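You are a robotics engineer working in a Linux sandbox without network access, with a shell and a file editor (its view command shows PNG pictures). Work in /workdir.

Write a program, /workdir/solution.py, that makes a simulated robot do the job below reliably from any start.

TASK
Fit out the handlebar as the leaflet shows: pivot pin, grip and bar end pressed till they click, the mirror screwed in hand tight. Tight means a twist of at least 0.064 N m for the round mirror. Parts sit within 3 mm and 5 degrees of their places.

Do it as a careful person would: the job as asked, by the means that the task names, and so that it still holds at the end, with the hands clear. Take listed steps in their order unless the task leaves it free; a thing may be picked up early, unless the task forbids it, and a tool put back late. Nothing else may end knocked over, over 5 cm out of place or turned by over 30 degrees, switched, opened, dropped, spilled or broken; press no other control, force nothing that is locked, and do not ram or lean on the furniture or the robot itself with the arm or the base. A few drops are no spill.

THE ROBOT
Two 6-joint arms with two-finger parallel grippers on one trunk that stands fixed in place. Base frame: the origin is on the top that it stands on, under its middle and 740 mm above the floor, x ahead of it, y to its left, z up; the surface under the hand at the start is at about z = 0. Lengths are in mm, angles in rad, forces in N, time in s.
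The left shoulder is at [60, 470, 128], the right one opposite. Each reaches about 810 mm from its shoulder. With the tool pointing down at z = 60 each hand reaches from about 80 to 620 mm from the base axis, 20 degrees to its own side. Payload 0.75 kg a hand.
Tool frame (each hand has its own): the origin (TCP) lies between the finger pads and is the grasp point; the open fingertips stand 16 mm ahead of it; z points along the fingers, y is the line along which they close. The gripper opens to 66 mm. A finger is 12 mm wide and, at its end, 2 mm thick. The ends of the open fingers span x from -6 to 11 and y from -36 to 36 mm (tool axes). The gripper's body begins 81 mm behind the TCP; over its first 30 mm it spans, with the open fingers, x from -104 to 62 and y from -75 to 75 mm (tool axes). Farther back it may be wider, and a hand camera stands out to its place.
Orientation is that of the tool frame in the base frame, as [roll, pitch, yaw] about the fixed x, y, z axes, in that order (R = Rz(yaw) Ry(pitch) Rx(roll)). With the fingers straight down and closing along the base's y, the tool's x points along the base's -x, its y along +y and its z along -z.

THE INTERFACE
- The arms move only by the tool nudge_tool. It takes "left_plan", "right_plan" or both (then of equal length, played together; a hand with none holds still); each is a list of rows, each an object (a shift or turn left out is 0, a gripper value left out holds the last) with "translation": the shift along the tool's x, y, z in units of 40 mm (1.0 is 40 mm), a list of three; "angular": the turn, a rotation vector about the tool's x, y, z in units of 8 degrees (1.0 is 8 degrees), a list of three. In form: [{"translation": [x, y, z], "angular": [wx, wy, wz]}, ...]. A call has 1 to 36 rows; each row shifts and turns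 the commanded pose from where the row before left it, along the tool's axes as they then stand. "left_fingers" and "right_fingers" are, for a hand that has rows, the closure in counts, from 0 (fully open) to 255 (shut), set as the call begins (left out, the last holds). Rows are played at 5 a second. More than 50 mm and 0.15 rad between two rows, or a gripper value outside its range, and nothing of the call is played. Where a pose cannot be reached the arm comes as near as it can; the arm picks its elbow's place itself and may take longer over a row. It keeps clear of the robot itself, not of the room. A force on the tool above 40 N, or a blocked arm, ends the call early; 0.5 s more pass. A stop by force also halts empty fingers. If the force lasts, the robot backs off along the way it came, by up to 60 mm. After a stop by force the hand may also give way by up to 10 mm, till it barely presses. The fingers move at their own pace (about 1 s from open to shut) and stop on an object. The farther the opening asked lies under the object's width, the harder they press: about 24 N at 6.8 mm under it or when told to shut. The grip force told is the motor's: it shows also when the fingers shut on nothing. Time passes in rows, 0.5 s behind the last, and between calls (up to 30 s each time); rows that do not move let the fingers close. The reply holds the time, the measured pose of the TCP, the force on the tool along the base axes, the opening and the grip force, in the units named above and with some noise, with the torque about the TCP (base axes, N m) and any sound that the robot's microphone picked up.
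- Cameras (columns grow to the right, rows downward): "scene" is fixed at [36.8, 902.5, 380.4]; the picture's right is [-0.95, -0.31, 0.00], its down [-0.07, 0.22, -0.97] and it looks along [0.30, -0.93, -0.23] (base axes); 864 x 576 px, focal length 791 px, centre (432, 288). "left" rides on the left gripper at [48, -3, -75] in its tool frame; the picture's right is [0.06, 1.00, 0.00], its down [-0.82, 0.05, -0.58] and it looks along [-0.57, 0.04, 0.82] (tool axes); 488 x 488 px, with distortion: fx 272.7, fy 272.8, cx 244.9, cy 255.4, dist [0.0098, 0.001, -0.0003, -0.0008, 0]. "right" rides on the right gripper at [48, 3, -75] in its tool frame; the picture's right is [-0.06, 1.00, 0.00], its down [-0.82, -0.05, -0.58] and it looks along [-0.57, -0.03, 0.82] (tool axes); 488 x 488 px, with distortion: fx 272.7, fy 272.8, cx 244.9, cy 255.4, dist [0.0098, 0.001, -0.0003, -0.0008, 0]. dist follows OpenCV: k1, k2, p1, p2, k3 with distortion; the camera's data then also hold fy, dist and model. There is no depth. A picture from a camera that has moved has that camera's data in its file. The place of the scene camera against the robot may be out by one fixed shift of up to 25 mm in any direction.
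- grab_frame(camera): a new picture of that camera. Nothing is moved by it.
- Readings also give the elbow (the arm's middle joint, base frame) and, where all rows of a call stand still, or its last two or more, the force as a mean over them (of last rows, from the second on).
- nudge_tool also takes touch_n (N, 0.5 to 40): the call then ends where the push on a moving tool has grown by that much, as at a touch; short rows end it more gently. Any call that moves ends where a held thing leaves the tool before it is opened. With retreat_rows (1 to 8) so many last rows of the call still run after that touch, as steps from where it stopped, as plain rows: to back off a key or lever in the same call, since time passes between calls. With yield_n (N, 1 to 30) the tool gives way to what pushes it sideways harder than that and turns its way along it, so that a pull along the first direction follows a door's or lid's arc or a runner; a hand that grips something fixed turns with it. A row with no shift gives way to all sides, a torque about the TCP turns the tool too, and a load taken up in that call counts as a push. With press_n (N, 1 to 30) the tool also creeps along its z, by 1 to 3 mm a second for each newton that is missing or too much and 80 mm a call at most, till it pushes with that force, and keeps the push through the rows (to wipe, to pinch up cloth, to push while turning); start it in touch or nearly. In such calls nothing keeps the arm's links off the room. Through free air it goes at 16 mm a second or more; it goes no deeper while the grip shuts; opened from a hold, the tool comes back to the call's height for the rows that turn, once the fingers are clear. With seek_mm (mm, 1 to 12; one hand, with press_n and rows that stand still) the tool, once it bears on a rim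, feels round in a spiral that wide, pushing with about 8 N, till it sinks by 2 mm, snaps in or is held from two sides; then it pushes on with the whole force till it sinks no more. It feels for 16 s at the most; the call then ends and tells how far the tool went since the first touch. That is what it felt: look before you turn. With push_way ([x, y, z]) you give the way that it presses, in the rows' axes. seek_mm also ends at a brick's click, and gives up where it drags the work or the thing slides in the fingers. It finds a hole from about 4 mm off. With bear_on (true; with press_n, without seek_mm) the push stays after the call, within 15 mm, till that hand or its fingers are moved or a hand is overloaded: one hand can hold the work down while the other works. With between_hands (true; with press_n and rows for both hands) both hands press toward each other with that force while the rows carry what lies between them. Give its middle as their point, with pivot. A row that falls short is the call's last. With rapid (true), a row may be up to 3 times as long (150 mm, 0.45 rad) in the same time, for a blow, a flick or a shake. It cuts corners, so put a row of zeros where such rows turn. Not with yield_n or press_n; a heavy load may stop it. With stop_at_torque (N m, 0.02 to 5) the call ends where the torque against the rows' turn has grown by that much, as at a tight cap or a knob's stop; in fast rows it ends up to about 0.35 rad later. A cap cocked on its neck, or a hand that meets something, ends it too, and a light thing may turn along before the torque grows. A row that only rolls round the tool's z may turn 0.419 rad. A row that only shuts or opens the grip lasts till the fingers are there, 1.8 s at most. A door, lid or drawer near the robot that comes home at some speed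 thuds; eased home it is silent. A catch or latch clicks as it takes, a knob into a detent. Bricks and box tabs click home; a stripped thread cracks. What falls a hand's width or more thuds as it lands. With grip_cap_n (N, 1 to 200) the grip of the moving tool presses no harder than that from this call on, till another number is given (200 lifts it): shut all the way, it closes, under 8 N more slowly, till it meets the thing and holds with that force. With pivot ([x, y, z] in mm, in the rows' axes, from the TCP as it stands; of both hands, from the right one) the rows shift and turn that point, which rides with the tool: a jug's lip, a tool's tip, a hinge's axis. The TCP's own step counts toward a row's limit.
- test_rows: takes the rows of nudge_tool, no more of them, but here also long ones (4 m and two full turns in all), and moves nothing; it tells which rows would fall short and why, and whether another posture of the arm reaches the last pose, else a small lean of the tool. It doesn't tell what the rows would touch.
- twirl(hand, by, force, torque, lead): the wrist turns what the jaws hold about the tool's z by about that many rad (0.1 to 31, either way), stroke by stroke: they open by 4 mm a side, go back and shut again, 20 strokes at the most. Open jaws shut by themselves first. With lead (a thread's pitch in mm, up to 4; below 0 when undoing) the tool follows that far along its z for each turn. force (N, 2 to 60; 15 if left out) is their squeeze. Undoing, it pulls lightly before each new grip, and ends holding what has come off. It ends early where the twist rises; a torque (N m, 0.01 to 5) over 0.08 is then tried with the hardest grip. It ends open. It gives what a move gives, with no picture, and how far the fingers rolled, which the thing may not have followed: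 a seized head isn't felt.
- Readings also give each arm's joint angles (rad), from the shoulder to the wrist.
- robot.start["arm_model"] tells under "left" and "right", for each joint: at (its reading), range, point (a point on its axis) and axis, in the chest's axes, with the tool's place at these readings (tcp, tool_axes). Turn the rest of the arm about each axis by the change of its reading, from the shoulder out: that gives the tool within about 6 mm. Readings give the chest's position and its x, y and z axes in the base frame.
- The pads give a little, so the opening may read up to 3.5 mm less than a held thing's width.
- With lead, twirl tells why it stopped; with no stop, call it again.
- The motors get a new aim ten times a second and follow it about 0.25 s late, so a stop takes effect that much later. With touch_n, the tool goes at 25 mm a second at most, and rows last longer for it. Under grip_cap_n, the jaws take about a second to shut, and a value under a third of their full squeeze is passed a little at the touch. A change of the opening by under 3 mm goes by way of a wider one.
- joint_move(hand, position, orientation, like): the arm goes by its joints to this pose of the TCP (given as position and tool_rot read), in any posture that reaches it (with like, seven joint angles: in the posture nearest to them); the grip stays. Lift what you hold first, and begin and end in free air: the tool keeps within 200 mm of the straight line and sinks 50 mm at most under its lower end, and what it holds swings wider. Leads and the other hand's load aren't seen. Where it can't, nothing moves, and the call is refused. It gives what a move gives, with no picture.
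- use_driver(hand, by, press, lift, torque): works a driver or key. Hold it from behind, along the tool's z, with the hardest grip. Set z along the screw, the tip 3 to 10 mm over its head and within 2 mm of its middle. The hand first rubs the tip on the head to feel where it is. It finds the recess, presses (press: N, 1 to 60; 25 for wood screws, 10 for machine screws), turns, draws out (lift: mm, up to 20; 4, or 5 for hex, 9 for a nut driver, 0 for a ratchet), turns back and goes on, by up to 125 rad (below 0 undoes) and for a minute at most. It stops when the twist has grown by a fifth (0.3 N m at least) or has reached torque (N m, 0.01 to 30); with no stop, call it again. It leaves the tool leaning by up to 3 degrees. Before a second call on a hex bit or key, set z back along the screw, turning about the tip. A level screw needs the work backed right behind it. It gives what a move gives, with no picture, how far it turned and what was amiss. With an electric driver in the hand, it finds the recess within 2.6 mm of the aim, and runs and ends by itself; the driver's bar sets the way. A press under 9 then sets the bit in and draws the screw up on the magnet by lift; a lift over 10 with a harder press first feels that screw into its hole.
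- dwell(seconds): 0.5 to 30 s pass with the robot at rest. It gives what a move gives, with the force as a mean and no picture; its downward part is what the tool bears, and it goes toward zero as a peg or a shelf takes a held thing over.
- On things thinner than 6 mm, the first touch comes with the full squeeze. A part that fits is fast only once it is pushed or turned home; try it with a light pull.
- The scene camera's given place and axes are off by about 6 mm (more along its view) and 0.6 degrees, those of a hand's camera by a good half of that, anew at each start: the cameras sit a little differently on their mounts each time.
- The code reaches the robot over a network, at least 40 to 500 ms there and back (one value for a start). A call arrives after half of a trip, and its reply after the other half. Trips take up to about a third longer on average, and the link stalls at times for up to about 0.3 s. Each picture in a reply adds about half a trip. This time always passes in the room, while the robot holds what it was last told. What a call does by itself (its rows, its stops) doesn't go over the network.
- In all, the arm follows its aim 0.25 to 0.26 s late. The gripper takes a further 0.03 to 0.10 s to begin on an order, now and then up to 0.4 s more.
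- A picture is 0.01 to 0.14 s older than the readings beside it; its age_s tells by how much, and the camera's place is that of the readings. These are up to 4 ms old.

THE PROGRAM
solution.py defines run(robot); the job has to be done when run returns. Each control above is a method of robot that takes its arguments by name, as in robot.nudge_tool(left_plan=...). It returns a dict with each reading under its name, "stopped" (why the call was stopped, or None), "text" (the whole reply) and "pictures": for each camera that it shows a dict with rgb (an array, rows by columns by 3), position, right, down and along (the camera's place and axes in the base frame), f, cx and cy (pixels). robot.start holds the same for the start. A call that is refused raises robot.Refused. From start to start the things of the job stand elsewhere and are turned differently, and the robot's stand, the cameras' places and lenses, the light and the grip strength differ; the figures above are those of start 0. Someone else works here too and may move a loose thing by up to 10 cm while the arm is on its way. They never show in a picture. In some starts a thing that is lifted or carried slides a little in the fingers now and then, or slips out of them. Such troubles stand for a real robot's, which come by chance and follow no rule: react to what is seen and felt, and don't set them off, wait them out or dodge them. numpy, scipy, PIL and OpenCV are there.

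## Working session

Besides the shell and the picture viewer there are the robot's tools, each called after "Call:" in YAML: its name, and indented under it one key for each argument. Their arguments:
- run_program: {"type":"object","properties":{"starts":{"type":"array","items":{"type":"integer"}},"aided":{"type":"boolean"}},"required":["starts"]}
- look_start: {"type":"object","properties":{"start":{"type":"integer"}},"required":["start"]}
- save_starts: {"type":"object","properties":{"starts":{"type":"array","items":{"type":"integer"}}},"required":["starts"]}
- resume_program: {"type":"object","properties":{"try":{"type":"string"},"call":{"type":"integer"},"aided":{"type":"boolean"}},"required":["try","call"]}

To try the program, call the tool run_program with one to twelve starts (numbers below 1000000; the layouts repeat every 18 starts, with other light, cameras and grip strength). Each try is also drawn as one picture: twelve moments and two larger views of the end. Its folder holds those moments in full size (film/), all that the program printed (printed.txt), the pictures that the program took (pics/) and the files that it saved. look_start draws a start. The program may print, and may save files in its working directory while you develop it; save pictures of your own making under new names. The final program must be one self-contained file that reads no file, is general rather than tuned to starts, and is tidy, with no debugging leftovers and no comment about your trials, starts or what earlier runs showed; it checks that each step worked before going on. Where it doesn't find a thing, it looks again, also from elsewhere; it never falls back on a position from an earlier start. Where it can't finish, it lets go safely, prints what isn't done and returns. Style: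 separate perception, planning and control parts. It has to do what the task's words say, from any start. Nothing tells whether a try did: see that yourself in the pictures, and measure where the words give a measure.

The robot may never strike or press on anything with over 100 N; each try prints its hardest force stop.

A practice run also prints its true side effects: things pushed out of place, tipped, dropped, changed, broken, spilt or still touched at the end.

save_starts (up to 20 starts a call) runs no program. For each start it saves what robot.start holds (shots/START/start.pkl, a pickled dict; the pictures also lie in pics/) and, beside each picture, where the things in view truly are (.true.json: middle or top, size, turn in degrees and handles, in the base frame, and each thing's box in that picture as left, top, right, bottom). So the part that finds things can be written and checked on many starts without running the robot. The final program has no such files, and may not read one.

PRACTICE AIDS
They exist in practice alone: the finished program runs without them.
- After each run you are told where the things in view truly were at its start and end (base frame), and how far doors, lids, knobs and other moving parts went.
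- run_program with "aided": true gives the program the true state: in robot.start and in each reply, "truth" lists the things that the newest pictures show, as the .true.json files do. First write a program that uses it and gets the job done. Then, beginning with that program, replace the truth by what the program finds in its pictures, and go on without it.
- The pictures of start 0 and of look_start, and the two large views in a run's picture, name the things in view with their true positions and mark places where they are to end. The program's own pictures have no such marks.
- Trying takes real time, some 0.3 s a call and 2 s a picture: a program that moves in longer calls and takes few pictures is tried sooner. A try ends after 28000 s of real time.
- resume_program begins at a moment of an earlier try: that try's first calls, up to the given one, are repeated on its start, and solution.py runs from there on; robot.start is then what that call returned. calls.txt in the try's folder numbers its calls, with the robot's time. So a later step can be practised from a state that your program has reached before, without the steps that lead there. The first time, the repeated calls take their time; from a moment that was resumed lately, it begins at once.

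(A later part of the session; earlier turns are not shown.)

View /tmp/g0.png

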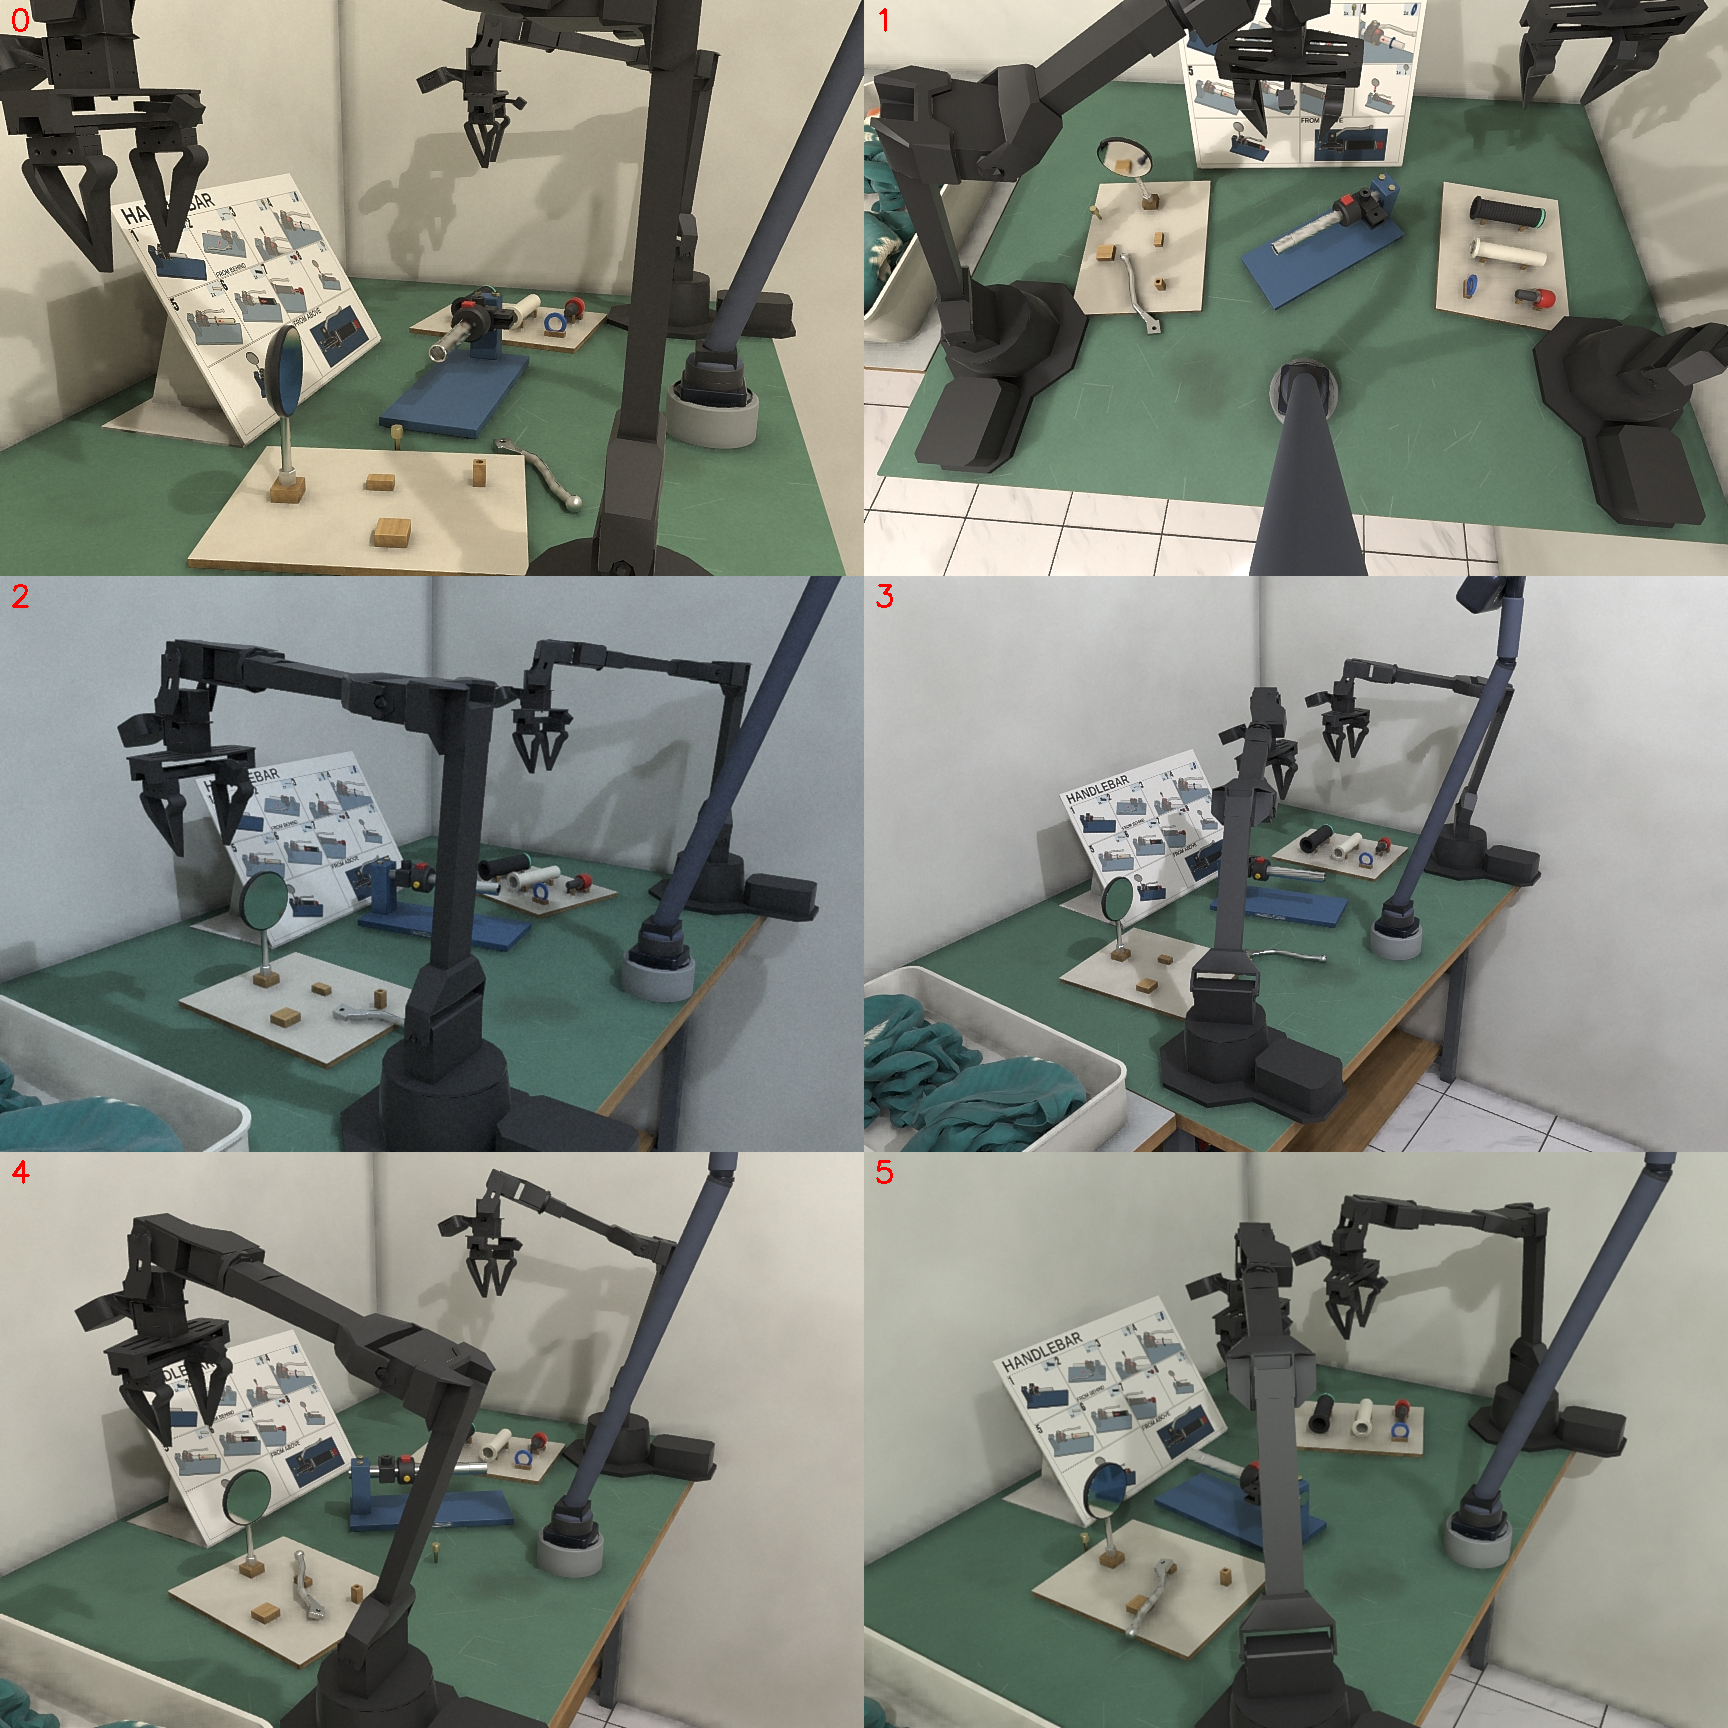

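View /tmp/g1.png

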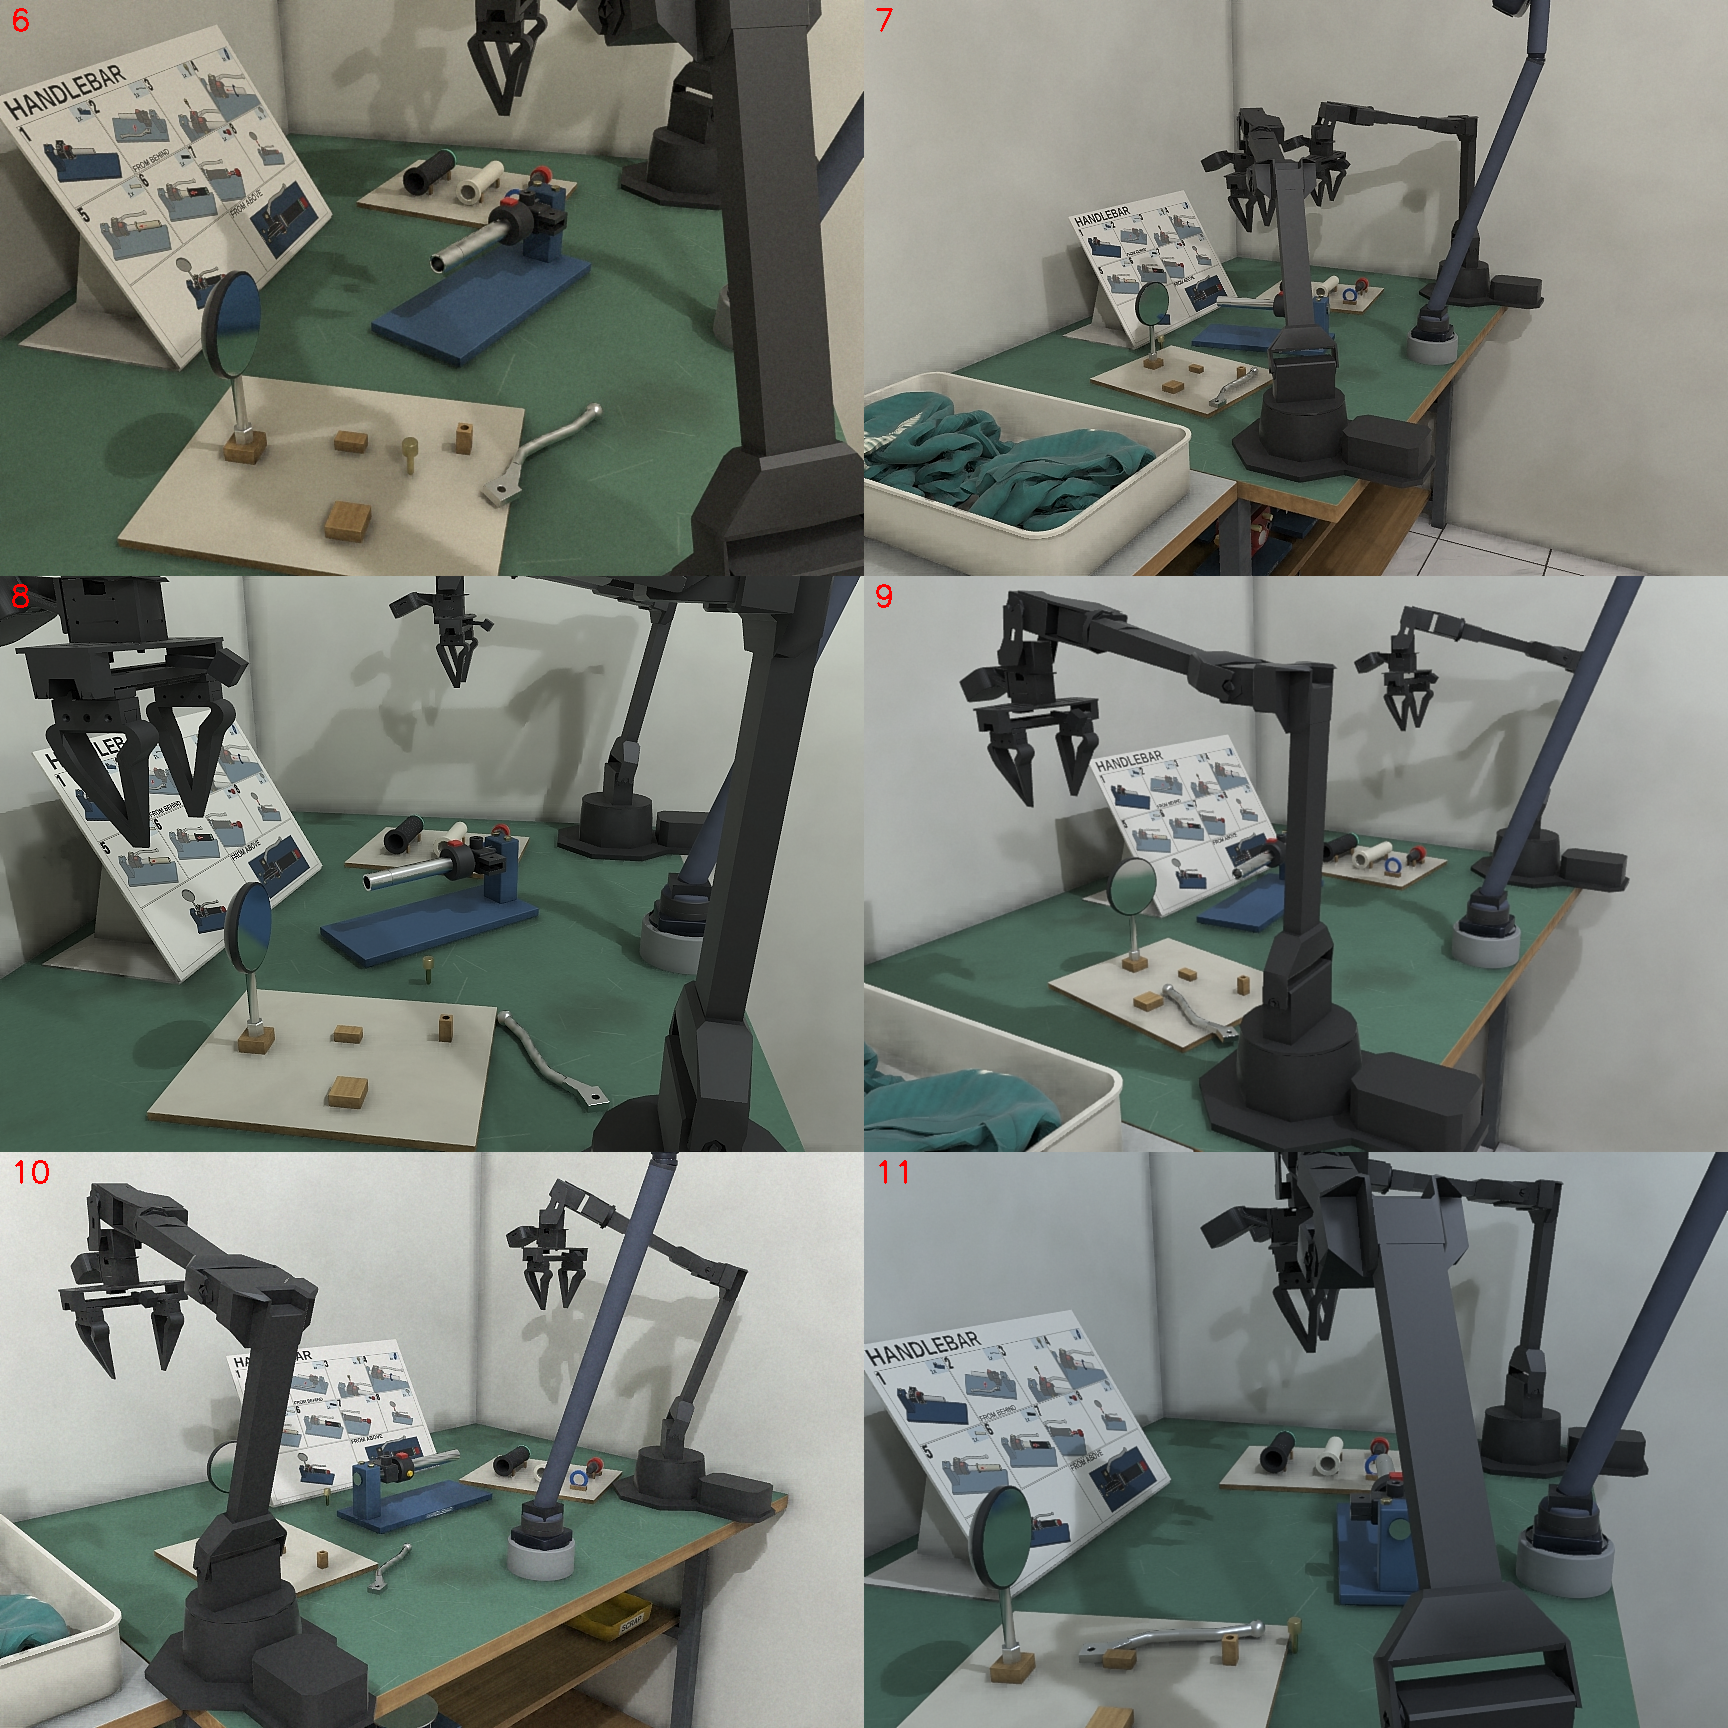

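View /tmp/g2.png

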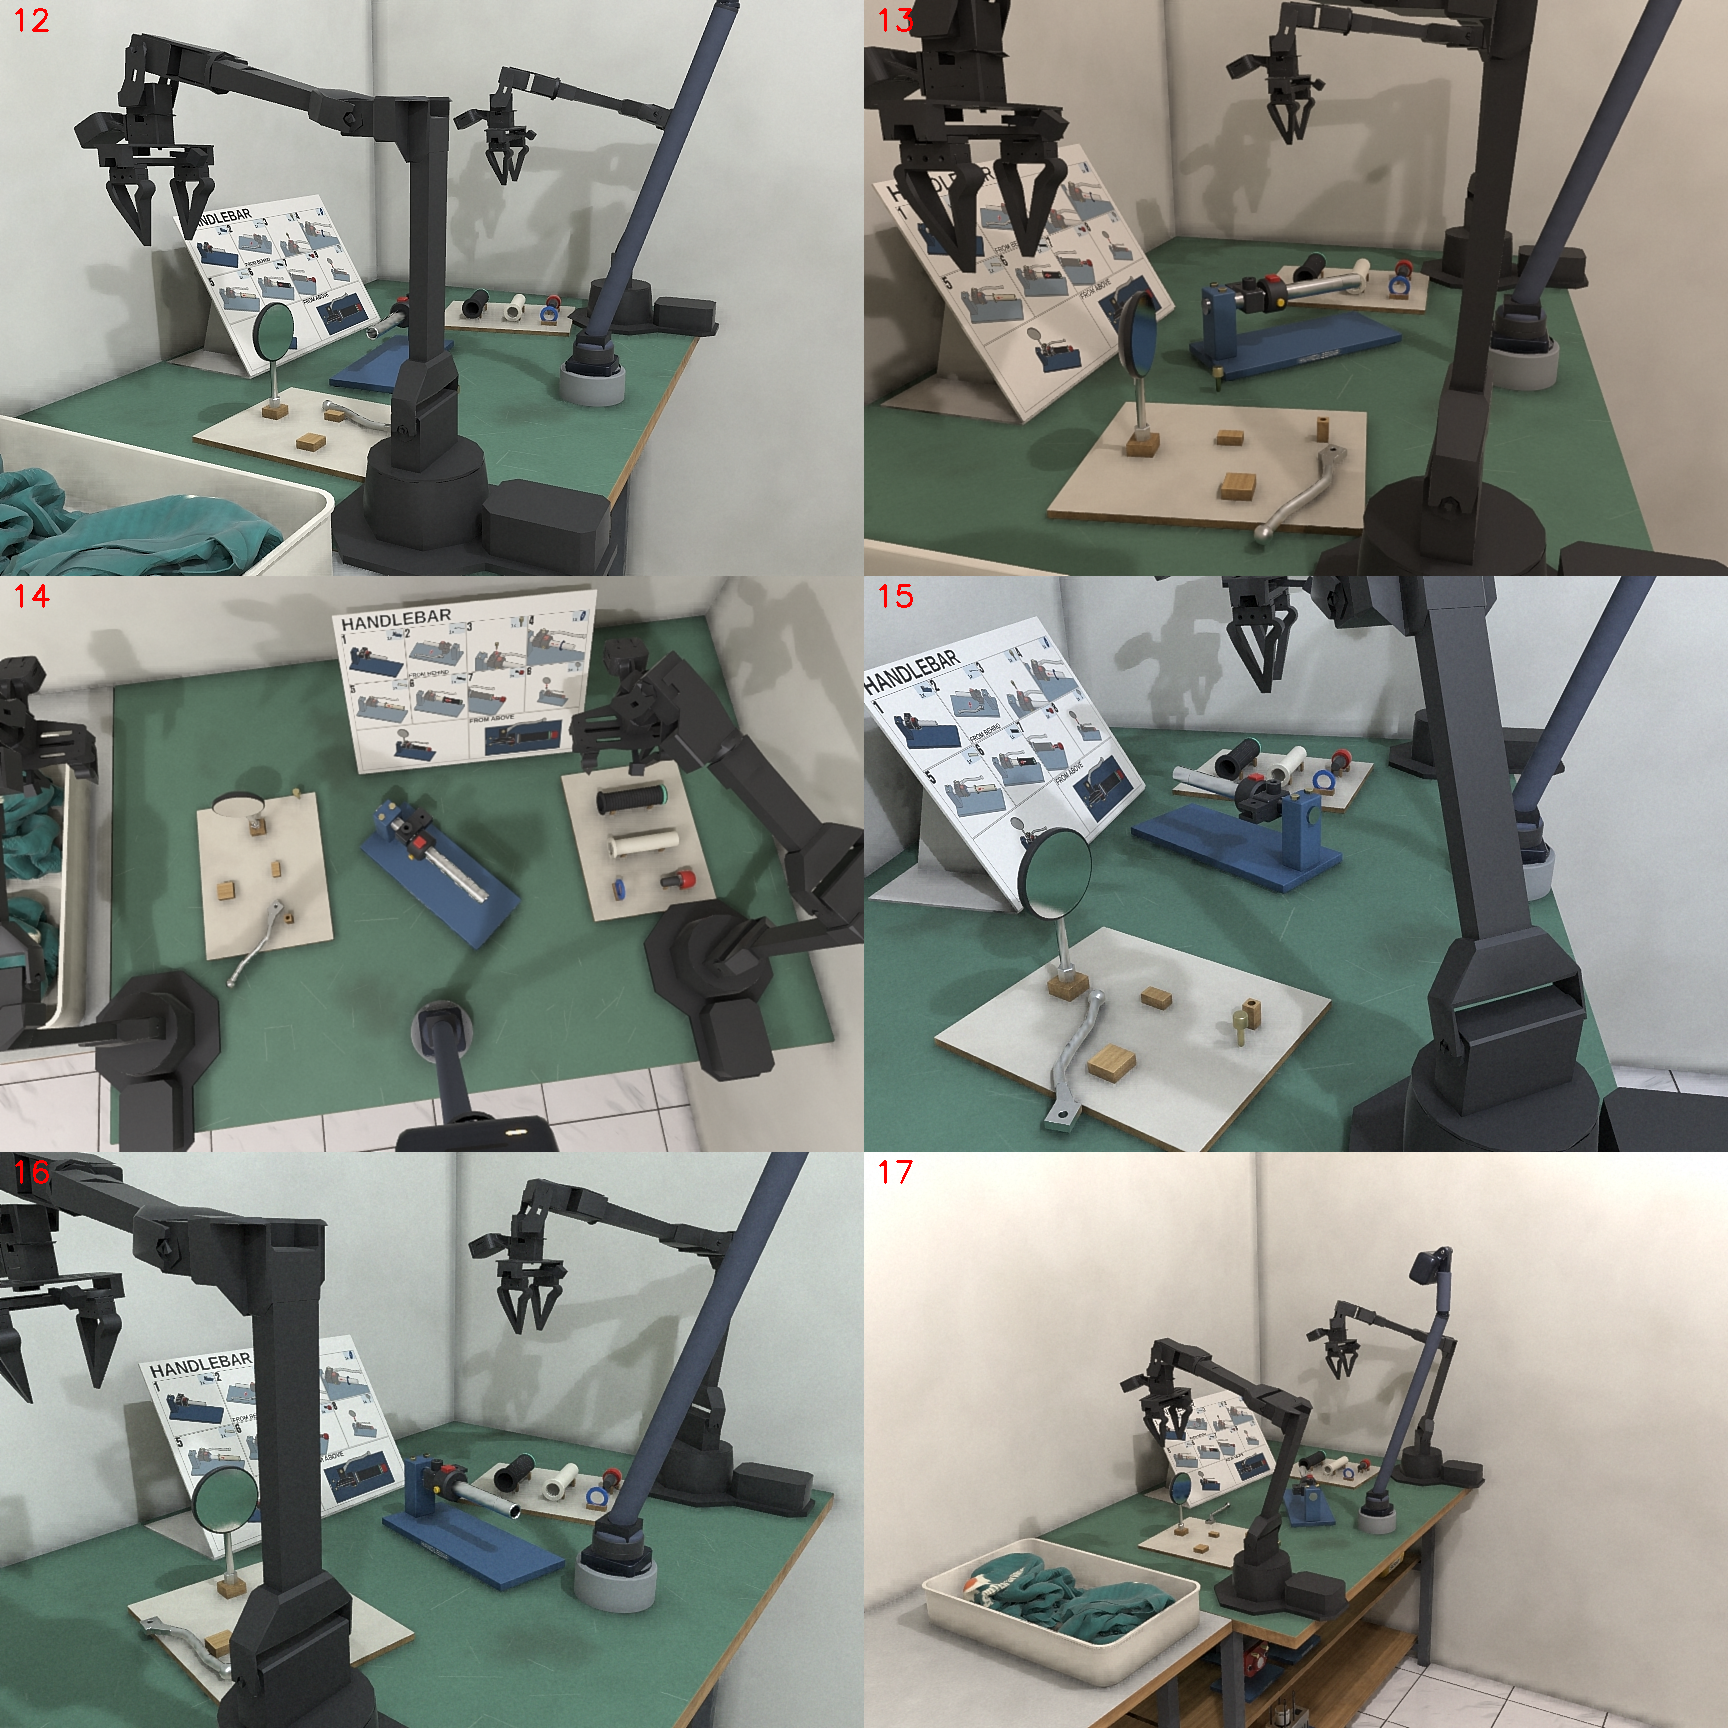

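```bash
cd /workdir; python3 -c "
import pickle,json,cv2,numpy as np
D=[]
for i in range(18):
    d={}
    for c in ('scene','left','right'):
        t=json.load(open(f'shots/{i}/pics/000_{c}.true.json'))
        for x in t['things']: d[x['name']]=x
    D.append(d)
for n in ['handlebar stub', 'brake lever', 'pivot pin','blue thrust ring', 'throttle tube',  'hand grip', 'red bar end', 'round mirror', 'grip board', 'lever board', 'handlebar leaflet']:
    print(n, {tuple(d[n]['size']) for d in D if n in d})
    print(' | '.join('%d: %d %d %d y%d t%d'%(i,*d[n]['centre'],d[n]['yaw'],d[n]['tilt']) for i,d in enumerate(D) if n in d))
for i in range(18):
    s=pickle.load(open(f'shots/{i}/start.pkl','rb'))
    print(i,s['left_position'],s['right_position'],s['pictures']['scene']['position'],s['pictures']['scene']['f'],s['arm_model']['left']['point'][1])
"
```

```text
handlebar stub {(280.0, 120.0, 113.0)}
0: 308 -34 57 y89 t0 | 1: 270 -20 57 y126 t0 | 2: 389 -33 57 y-172 t0 | 3: 291 -20 57 y-164 t0 | 4: 275 -51 57 y-146 t0 | 5: 378 99 57 y-8 t0 | 6: 301 -11 57 y66 t0 | 7: 341 74 57 y12 t0 | 8: 321 -41 57 y45 t0 | 9: 424 -39 57 y96 t0 | 10: 328 -48 57 y-90 t0 | 11: 199 -15 57 y-75 t0 | 12: 350 -8 57 y95 t0 | 13: 297 -26 57 y-136 t0 | 14: 273 -34 57 y-140 t0 | 15: 359 -52 57 y-32 t0 | 16: 234 -5 57 y165 t0 | 17: 233 -33 57 y-53 t0
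brake lever {(163.0, 48.0, 16.0)}
0: 171 174 6 y118 t1 | 1: 154 292 12 y21 t25 | 2: 231 328 12 y179 t12 | 3: 160 159 6 y-169 t1 | 4: 301 270 22 y-55 t21 | 5: 348 365 24 y101 t14 | 6: 200 259 11 y-128 t8 | 7: 254 338 15 y-98 t1 | 8: 156 257 6 y-65 t1 | 9: 254 391 14 y-34 t6 | 10: 141 172 6 y-70 t1 | 11: 339 272 15 y-161 t1 | 12: 255 261 15 y-24 t1 | 13: 198 349 14 y67 t3 | 14: 190 301 14 y133 t3 | 15: 392 400 15 y-91 t5 | 16: 300 422 15 y167 t1 | 17: 413 140 11 y-86 t2
pivot pin {(13.0, 13.0, 33.0)}
0: 323 168 17 y3 t0 | 1: 300 403 26 y30 t0 | 4: 183 99 17 y-53 t0 | 5: 526 302 17 y145 t0 | 6: 308 314 26 y49 t0 | 7: 506 211 17 y-77 t0 | 8: 296 122 17 y130 t0 | 10: 453 64 17 y176 t0 | 11: 237 235 17 y-148 t0 | 13: 355 140 17 y-8 t0 | 14: 452 204 26 y78 t0 | 15: 263 365 26 y121 t0 | 16: 365 231 26 y126 t0
blue thrust ring {(36.0, 36.0, 5.0)}
0: 230 -299 30 y-61 t90 | 1: 199 -270 30 y-62 t90 | 2: 303 -232 30 y-73 t90 | 3: 229 -300 30 y-50 t90 | 4: 201 -306 30 y-49 t90 | 5: 250 -280 30 y-33 t90 | 6: 306 -261 30 y-65 t90 | 7: 278 -246 30 y-48 t90 | 8: 273 -289 30 y-59 t90 | 9: 277 -287 30 y-58 t90 | 10: 181 -341 30 y-35 t90 | 11: 266 -268 30 y-45 t90 | 12: 178 -352 30 y-42 t90 | 13: 181 -261 30 y-52 t90 | 14: 197 -340 30 y-53 t90 | 15: 257 -254 30 y-63 t90 | 16: 138 -237 30 y-42 t90 | 17: 231 -294 30 y-55 t90
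throttle tube {(38.0, 38.0, 119.0)}
0: 297 -367 31 y-80 t90 | 1: 265 -340 31 y-81 t90 | 2: 355 -312 31 y-91 t90 | 3: 309 -353 31 y-68 t90 | 4: 281 -358 31 y-67 t90 | 5: 341 -308 31 y-52 t90 | 6: 368 -334 31 y-84 t90 | 7: 359 -296 31 y-66 t90 | 8: 343 -355 31 y-78 t90 | 9: 348 -351 31 y-76 t90 | 10: 271 -372 31 y-53 t90 | 11: 349 -315 31 y-64 t90 | 12: 265 -394 31 y-60 t90 | 13: 259 -317 31 y-70 t90 | 14: 273 -398 31 y-72 t90 | 15: 322 -324 31 y-81 t90 | 16: 224 -278 31 y-60 t90 | 17: 306 -354 31 y-73 t90
hand grip {(44.0, 44.0, 118.0)}
0: 381 -376 35 y91 t90 | 1: 349 -351 35 y90 t90 | 2: 436 -338 35 y80 t90 | 3: 393 -345 35 y103 t90 | 4: 366 -349 35 y104 t90 | 5: 420 -277 35 y119 t90 | 6: 452 -349 35 y87 t90 | 7: 444 -286 35 y105 t90 | 8: 427 -362 35 y93 t90 | 9: 433 -356 35 y95 t90 | 10: 351 -343 35 y118 t90 | 11: 433 -301 35 y107 t90 | 12: 347 -375 35 y111 t90 | 13: 344 -312 35 y101 t90 | 14: 358 -396 35 y99 t90 | 15: 406 -336 35 y90 t90 | 16: 307 -259 35 y111 t90 | 17: 391 -354 35 y98 t90
red bar end {(31.0, 31.0, 56.0)}
0: 217 -400 29 y83 t91 | 1: 185 -371 29 y82 t91 | 2: 271 -329 29 y72 t91 | 3: 237 -402 29 y95 t91 | 4: 211 -408 29 y95 t91 | 5: 287 -375 29 y111 t91 | 6: 287 -361 29 y79 t91 | 7: 290 -347 29 y97 t91 | 8: 264 -391 29 y85 t91 | 9: 270 -389 29 y86 t91 | 10: 215 -437 29 y110 t91 | 11: 282 -369 29 y99 t91 | 12: 200 -452 29 y102 t91 | 13: 186 -363 29 y93 t91 | 14: 199 -442 29 y91 t91 | 15: 242 -355 29 y81 t91 | 16: 160 -336 29 y103 t91 | 17: 231 -396 29 y90 t91
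round mirror {(84.0, 20.0, 165.0)}
0: 384 302 95 y-77 t0 | 1: 342 315 95 y-84 t0 | 2: 462 322 95 y-93 t0 | 3: 415 339 95 y-84 t0 | 4: 407 269 95 y-101 t0 | 5: 464 312 95 y-90 t0 | 6: 451 322 95 y-88 t0 | 7: 455 308 95 y-98 t0 | 8: 435 292 95 y-89 t0 | 9: 423 316 95 y-100 t0 | 10: 387 296 95 y-89 t0 | 11: 452 353 95 y-79 t0 | 12: 387 295 95 y-92 t0 | 13: 374 311 95 y-81 t0 | 14: 403 282 95 y-88 t0 | 15: 443 308 95 y-111 t0 | 16: 373 310 95 y-100 t0 | 17: 415 307 95 y-89 t0
grip board {(220.0, 280.0, 23.0)}
0: 317 -370 12 y-97 t0 | 1: 285 -343 12 y-98 t0 | 2: 374 -319 12 y-108 t0 | 3: 329 -352 12 y-85 t0 | 4: 301 -357 12 y-85 t0 | 5: 360 -302 12 y-69 t0 | 6: 388 -338 12 y-101 t0 | 7: 379 -295 12 y-83 t0 | 8: 363 -357 12 y-95 t0 | 9: 368 -353 12 y-94 t0 | 10: 290 -365 12 y-70 t0 | 11: 369 -312 12 y-81 t0 | 12: 284 -390 12 y-78 t0 | 13: 279 -316 12 y-87 t0 | 14: 293 -398 12 y-89 t0 | 15: 342 -328 12 y-99 t0 | 16: 244 -274 12 y-77 t0 | 17: 326 -355 12 y-90 t0
lever board {(220.0, 280.0, 33.0)}
0: 300 283 17 y-77 t0 | 1: 257 305 17 y-84 t0 | 2: 376 326 17 y-93 t0 | 3: 329 330 17 y-84 t0 | 4: 323 285 17 y-101 t0 | 5: 378 312 17 y-90 t0 | 6: 365 318 17 y-88 t0 | 7: 370 320 17 y-98 t0 | 8: 349 290 17 y-89 t0 | 9: 339 332 17 y-100 t0 | 10: 301 294 17 y-89 t0 | 11: 367 338 17 y-79 t0 | 12: 301 298 17 y-92 t0 | 13: 289 299 17 y-81 t0 | 14: 317 279 17 y-88 t0 | 15: 362 339 17 y-111 t0 | 16: 288 325 17 y-100 t0 | 17: 329 305 17 y-89 t0
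handlebar leaflet {(420.0, 193.0, 265.0)}
1: 556 44 133 y-85 t0 | 3: 598 33 133 y-90 t0 | 5: 675 43 133 y-89 t0 | 6: 667 0 133 y-91 t0 | 7: 655 19 133 y-90 t0 | 11: 660 25 133 y-87 t0 | 14: 579 -122 133 y-91 t0 | 15: 651 -53 133 y-92 t0
0 [396.7, 470.7, 285.1] [353.4, -340.5, 289.0] [ 36.8 902.5 380.4] 791.3 [60.0, 470.0, 0.0]
1 [286.9, 46.7, 264.7] [314.8, -274.7, 303.9] [-84.9   5.8 619.2] 385.4 [60.0, 470.0, 0.0]
2 [396.8, 469.9, 263.4] [330.5, -257.8, 266.6] [-332.7 1069.7  493.3] 791.3 [60.0, 470.0, 0.0]
3 [289.5, 28.4, 267.7] [323.9, -346.1, 268.0] [-567.7 1274.5  792. ] 791.3 [60.0, 470.0, 0.0]
4 [300.3, 470.3, 326.0] [306.3, -357.5, 349.3] [-329.3 1082.   621.7] 791.3 [60.0, 470.0, 0.0]
5 [343.3, 89.4, 265.4] [305.9, -178.3, 266.6] [-284.3 1018.2  702.8] 791.3 [60.0, 470.0, 0.0]
6 [283.4, 62.1, 265.0] [328.3, -260.4, 267.0] [192.7 792.2 442.8] 791.3 [60.0, 470.0, 0.0]
7 [339.0, 105.0, 264.8] [340.7, -242.1, 267.0] [-401.3 1450.9  559.1] 791.3 [60.0, 470.0, 0.0]
8 [397.0, 469.9, 296.0] [344.8, -428.1, 300.6] [159.4 893.6 418.2] 747.0 [60.0, 470.0, 0.0]
9 [397.1, 470.5, 302.9] [287.7, -367.2, 306.9] [-297.6 1118.7  482.2] 791.3 [60.0, 470.0, 0.0]
10 [300.7, 470.3, 325.7] [254.4, -332.5, 370.3] [-674.3  871.8  484.2] 791.3 [60.0, 470.0, 0.0]
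11 [288.7, 32.5, 268.0] [378.1, -342.6, 267.3] [ 48.  832.7 366.6] 759.9 [60.0, 470.0, 0.0]
12 [397.2, 469.6, 302.2] [287.2, -393.5, 307.3] [-265.3 1169.1  441.2] 791.3 [60.0, 470.0, 0.0]
13 [396.6, 469.6, 262.1] [392.1, -368.8, 266.8] [ 58.6 932.3 392.7] 740.9 [60.0, 470.0, 0.0]
14 [396.7, 469.9, 300.5] [313.0, -278.2, 304.2] [ -42.1   22.6 1115.1] 640.7 [60.0, 470.0, 0.0]
15 [282.7, 64.6, 265.3] [353.0, -286.2, 267.1] [142.8 917.9 458. ] 791.3 [60.0, 470.0, 0.0]
16 [396.7, 470.1, 302.3] [272.9, -226.0, 307.1] [-308.9  790.2  440.1] 701.6 [60.0, 470.0, 0.0]
17 [300.3, 470.0, 325.8] [273.7, -317.0, 336.5] [-829.  1825.5  805.3] 791.3 [60.0, 470.0, 0.0]
```

```bash
mkdir -p /workdir/dev && cd /workdir && cat > dev/base0.py <<'EOF'
import numpy as np, pickle, time, os
from scipy.spatial.transform import Rotation as Rot
def rpy(r): return Rot.from_euler('xyz', r).as_matrix()
def down(yaw, pitch=0.0):
    R0=np.array([[-1,0,0],[0,1,0],[0,0,-1.]])
    return Rot.from_euler('z',yaw,degrees=True).as_matrix()@Rot.from_euler('y',-pitch,degrees=True).as_matrix()@R0
class A:
    def __init__(s,robot):
        s.r=robot; s.last=robot.start; s.log=[]
        s.cmd={h:(np.array(s.last[h+'_position']),rpy(s.last[h+'_tool_rot'])) for h in('left','right')}
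    def meas(s,h): return np.array(s.last[h+'_position']),rpy(s.last[h+'_tool_rot'])
    def rows(s,h,p,R,step=30,astep=0.12):
        p0,R0=s.cmd[h]
        rv=Rot.from_matrix(R0.T@R).as_rotvec()
        n=int(max(1,np.ceil(np.linalg.norm(p-p0)/step),np.ceil(np.linalg.norm(rv)/astep)))
        rows=[];Rk=R0
        for k in range(n):
            rows.append({'translation':list(map(float,Rk.T@(p-p0)/n/40)),'angular':list(map(float,rv/n/np.radians(8)))})
            Rk=Rk@Rot.from_rotvec(rv/n).as_matrix()
        return rows
    def go(s,h,p,R,step=30,**kw):
        p=np.array(p,float)
        rows=s.rows(h,p,R,step)
        for i in range(0,len(rows),36):
            t=time.time()
            s.last=s.r.nudge_tool(**{h+'_plan':rows[i:i+36]},**kw)
        s.cmd[h]=(p,R)
        pm,Rm=s.meas(h)
        print('go',h,p.round(1),'err',(pm-p).round(1),np.degrees(Rot.from_matrix(Rm@R.T).as_rotvec()).round(2),'F',s.last[h+'_wrist_force'],s.last['stopped'],list(s.last.get('pictures',{})),round(time.time()-t,2))
        return s.last
    def snap(s,c):
        t=time.time()
        r=s.r.grab_frame(camera=c); s.log.append(r); print('snap',round(time.time()-t,2)); return r
EOF
cat dev/base0.py > solution.py; cat >> solution.py <<'EOF'
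def run(robot):
    print(os.getcwd(), [m for m in dir(robot) if not m.startswith('_')])
    a=A(robot)
    print(robot.start['truth'][:2])
    r=a.go('right',[353,-340,300],down(0))
    print(r['text']); print(list(r))
    a.go('right',[400,-100,300],down(0,30))
    a.go('right',[480,-90,230],down(0,25))
    r=a.snap('right'); print(r['text']); print(list(r))
    a.go('right',[520,-60,200],down(0,25)); a.snap('right')
    a.go('right',[520,40,200],down(0,25)); a.snap('right')
    a.go('right',[480,40,150],down(0,25)); a.snap('right')
    a.go('right',[480,-60,150],down(0,25)); a.snap('right')
    a.go('right',[330,-100,200],down(0,0)); a.snap('right')
    a.go('right',[330,-100,150],down(0,0)); a.snap('right')
    a.go('right',[330,-30,150],down(0,-20)); a.snap('right')
    pickle.dump(a.log,open('log.pkl','wb'))
EOF
python3 -c "
import json
for c in ('scene','left','right'):
  for t in json.load(open('shots/6/pics/000_%s.true.json'%c))['things']:
    if 'leaf' in t['name']: print(t)"
```

```text
{'name': 'handlebar leaflet', 'centre': [667.0, 0.0, 133.0], 'size': [420.0, 193.0, 265.0], 'yaw': -91.0, 'tilt': 0, 'foot_top_z': [0.0, 265.0], 'box': [0, 25, 333, 372]}
{'name': 'handlebar leaflet', 'centre': [667.0, 0.0, 133.0], 'size': [420.0, 193.0, 265.0], 'yaw': -91.0, 'tilt': 0, 'foot_top_z': [0.0, 265.0], 'box': [23, 298, 349, 514]}
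{'name': 'handlebar leaflet', 'centre': [667.0, 0.0, 133.0], 'size': [420.0, 193.0, 265.0], 'yaw': -91.0, 'tilt': 0, 'foot_top_z': [0.0, 265.0], 'box': [270, 282, 503, 514]}
```

Call:
run_program:
  starts: [0]
  aided: true

```text
start 0: the program ran to its end; ended at 16 s after 18 calls; force stops 0; side effects: none; picture: runs/002_start0/film.png
truly, at the start (base frame, mm): handlebar stub middle [308.0, -34.0, 57.0], turned 89.0 degrees; brake lever middle [171.0, 174.0, 6.0], turned 118.0 degrees; blue thrust ring middle [230.0, -299.0, 30.0], turned -61.0 degrees; throttle tube middle [297.0, -367.0, 31.0], turned -80.0 degrees; pivot pin middle [323.0, 168.0, 17.0], turned 3.0 degrees; hand grip middle [381.0, -376.0, 35.0], turned 91.0 degrees; red bar end middle [217.0, -400.0, 29.0], turned 83.0 degrees; round mirror middle [384.0, 302.0, 95.0], turned -77.0 degrees; grip board middle [317.0, -370.0, 12.0], turned -97.0 degrees; lever board middle [300.0, 283.0, 17.0], turned -77.0 degrees; teal t-shirt middle [465.0, 742.0, 38.0], its own corners (two of the hem, then the upper outer ends) [[337.0, 791.0, 6.0], [407.0, 634.0, 6.0], [484.0, 661.0, 18.0], [428.0, 795.0, 5.0]], the middle of its top edge [508.0, 660.0, 8.0], 13% lying open; washing basket middle [343.0, 734.0, 43.0], turned -90.0 degrees; teal t-shirt middle [213.0, 732.0, 40.0], its own corners (two of the hem, then the upper outer ends) [[278.0, 752.0, 6.0], [266.0, 762.0, 6.0], [298.0, 727.0, 5.0], [249.0, 847.0, 44.0]], the middle of its top edge [165.0, 764.0, 80.0], 12% lying open
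truly, at the end (base frame, mm): handlebar stub middle [308.0, -34.0, 57.0], turned 89.0 degrees; brake lever middle [171.0, 174.0, 6.0], turned 118.0 degrees; blue thrust ring middle [230.0, -299.0, 30.0], turned -61.0 degrees; throttle tube middle [297.0, -367.0, 31.0], turned -80.0 degrees; pivot pin middle [323.0, 168.0, 17.0], turned 3.0 degrees; hand grip middle [381.0, -376.0, 35.0], turned 91.0 degrees; red bar end middle [217.0, -400.0, 29.0], turned 83.0 degrees; round mirror middle [384.0, 302.0, 95.0], turned -77.0 degrees; grip board middle [317.0, -370.0, 12.0], turned -97.0 degrees; handlebar leaflet middle [589.0, -6.0, 133.0], turned -89.0 degrees; lever board middle [300.0, 283.0, 17.0], turned -77.0 degrees; teal t-shirt middle [465.0, 742.0, 38.0], its own corners (two of the hem, then the upper outer ends) [[337.0, 791.0, 6.0], [407.0, 634.0, 6.0], [484.0, 661.0, 18.0], [428.0, 795.0, 5.0]], the middle of its top edge [508.0, 660.0, 8.0], 13% lying open; washing basket middle [343.0, 734.0, 43.0], turned -90.0 degrees; teal t-shirt middle [213.0, 732.0, 40.0], its own corners (two of the hem, then the upper outer ends) [[278.0, 752.0, 6.0], [266.0, 762.0, 6.0], [298.0, 727.0, 5.0], [249.0, 847.0, 44.0]], the middle of its top edge [165.0, 764.0, 80.0], 12% lying open
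e': [171.0, 174.0, 6.0], 'size': [163.0, 48.0, 16.0], 'yaw': 118.0, 'tilt': 1, 'foot_top_z': [-4.0, 16.0]}]
go right [ 353. -340.  300.] err [-0.6 -0.9 -3.3] [-0.09  0.23  0.09] F [-3.3, -2.0, -5.4] None [] 0.76
time_s: 1.1
left_position: [396.9, 470.7, 285.0]
left_tool_rot: [3.14, -0.009, 3.14]
left_wrist_force: [1.4, -0.7, 2.6]
left_torque: [0.1, 0.19, 0.04]
left_gripper_width: 66.0
left_finger_force: 0.0
left_joint angles: [-0.002, -0.052, 0.0, 1.443, -0.002, 1.761, -0.003]
left_elbow: [104.1, 469.9, 431.0]
right_position: [352.4, -340.9, 296.7]
right_tool_rot: [-3.14, -0.004, -3.14]
right_wrist_force: [-3.3, -2.0, -5.4]
right_torque: [0.14, -0.15, 0.01]
right_gripper_width: 66.0
right_finger_force: 0.1
right_joint angles: [0.415, -0.106, 0.0, 1.461, 0.002, 1.791, 0.414]
right_elbow: [85.0, -459.2, 433.0]
right joints allow a turn about the tool's z of: [2.618, -3.316]
chest position: [-0.1, -0.0, 128.0]
chest axes: [[1.0, 0.0, 0.0], [0.0, 1.0, 0.0], [0.0, 0.0, 1.0]]
['stopped', 'text', 'time_s', 'left_position', 'left_tool_rot', 'left_wrist_force', 'left_torque', 'left_gripper_width', 'left_finger_force', 'left_joint angles', 'left_elbow', 'right_position', 'right_tool_rot', 'right_wrist_force', 'right_torque', 'right_gripper_width', 'right_finger_force', 'right_joint angles', 'right_elbow', "right joints allow a turn about the tool's z of", 'chest position', 'chest axes', 'truth', 'pictures']
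go right [ 400. -100.  300.] err [-3.3 -3.7 -1.7] [-0.78  0.32  0.16] F [-5.5, -8.2, -5.5] None [] 1.83
go right [480. -90. 230.] err [-2.  -0.1  0.8] [-0.55  0.02  0.24] F [-9.6, -9.4, -5.9] None [] 1.07
snap 0.97
taken
['stopped', 'text', 'taken', 'truth', 'pictures']
go right [520. -60. 200.] err [-8.2 -4.4  4.7] [-0.34  0.13  0.22] F [-5.5, -4.8, -1.3] None [] 1.09
snap 0.75
go right [520.  40. 200.] err [  -7.8 -104.1    4.6] [-0.29 -0.04  0.18] F [-3.5, -3.5, -1.4] None [] 0.64
snap 0.71
go right [480.  40. 150.] err [  -6.  -104.4  -16.9] [-1.92  1.38 -0.14] F [9.2, 12.2, 2.4] None [] 1.05
snap 0.89
go right [480. -60. 150.] err [  -7.4 -103.   -11.3] [-1.44  1.1  -0.16] F [7.2, 7.7, 1.2] None [] 1.18
snap 1.14
go right [ 330. -100.  200.] err [  -3.1 -103.6   -4.5] [-0.72  0.17 -0.09] F [6.1, 6.1, 1.7] None [] 1.29
snap 0.85
go right [ 330. -100.  150.] err [  -7.2 -106.4    6.1] [-0.09 -0.17 -0.03] F [2.1, 1.7, 3.3] None [] 0.83
snap 0.79
go right [330. -30. 150.] err [  -7.6 -108.3    3. ] [-0.19 -0.69  0.39] F [-5.6, -6.5, -2.6] None [] 0.88
snap 0.81
```

```bash
cd /workdir; ls -R runs/002_start0 | head -60; head -c 600 runs/002_start0/printed.txt; cat runs/002_start0/calls.txt | cut -c1-200; cat > dev/sheet.py <<'EOF'
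import sys,cv2,numpy as np
def sheet(files,out,cols=3,scale=1.0):
    ims=[]
    for f in files:
        im=cv2.imread(f) if isinstance(f,str) else f
        if scale!=1: im=cv2.resize(im,None,fx=scale,fy=scale,interpolation=cv2.INTER_CUBIC if scale>1 else cv2.INTER_AREA)
        if isinstance(f,str): cv2.putText(im,f.split('/')[-1][:-4],(4,14),0,0.5,(0,0,255),1)
        ims.append(im)
    h=max(i.shape[0] for i in ims);w=max(i.shape[1] for i in ims)
    ims=[cv2.copyMakeBorder(i,0,h-i.shape[0],0,w-i.shape[1],0) for i in ims]
    while len(ims)%cols: ims.append(np.zeros_like(ims[0]))
    cv2.imwrite(out,np.vstack([np.hstack(ims[k:k+cols]) for k in range(0,len(ims),cols)]))
if __name__=='__main__':
    sheet(sys.argv[3:],'/tmp/s.png',int(sys.argv[1]),float(sys.argv[2]))
EOF
python3 dev/sheet.py 4 1 $(ls runs/002_start0/pics/*right.png | tail -8)
```

```text
runs/002_start0:
calls.txt
film
film.png
log.pkl
pics
printed.txt
solution.py

runs/002_start0/film:
00_0s.png
01_0s.png
02_5s.png
03_5s.png
04_5s.png
05_5s.png
06_11s.png
07_11s.png
08_11s.png
09_11s.png
10_16s.png
11_16s.png

runs/002_start0/pics:
000_left.json
000_left.png
000_right.json
000_right.png
000_scene.json
000_scene.png
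004_right.json
004_right.png
007_right.json
007_right.png
009_right.json
009_right.png
011_right.json
011_right.png
014_right.json
014_right.png
016_right.json
016_right.png
018_right.json
018_right.png
020_right.json
020_right.png
/workdir/runs/002_start0 ['Refused', 'start']
[{'name': 'handlebar stub', 'centre': [308.0, -34.0, 57.0], 'size': [280.0, 120.0, 113.0], 'yaw': 89.0, 'tilt': 0, 'foot_top_z': [0.0, 113.0]}, {'name': 'brake lever', 'centre': [171.0, 174.0, 6.0], 'size': [163.0, 48.0, 16.0], 'yaw': 118.0, 'tilt': 1, 'foot_top_z': [-4.0, 16.0]}]
go right [ 353. -340.  300.] err [-0.6 -0.9 -3.3] [-0.09  0.23  0.09] F [-3.3, -2.0, -5.4] None [] 0.76
time_s: 1.1
left_position: [396.9, 470.7, 285.0]
left_tool_rot: [3.14, -0.009, 3.14]
left_wrist_force: [1.4, -0.7, 2.6]
left_torque: [0.1, 0.19, 0.04]
left_gripper_widt1 1.1 s nudge_tool
2 3.5 s nudge_tool
3 5.0 s nudge_tool
4 5.1 s grab_frame
5 6.3 s nudge_tool
6 6.4 s grab_frame
7 7.4 s nudge_tool
8 7.5 s grab_frame
9 9.0 s nudge_tool
10 9.1 s grab_frame
11 10.7 s nudge_tool
12 10.8 s grab_frame
13 12.7 s nudge_tool
14 12.8 s grab_frame
15 14.0 s nudge_tool
16 14.1 s grab_frame
17 15.5 s nudge_tool
18 15.6 s grab_frame
```

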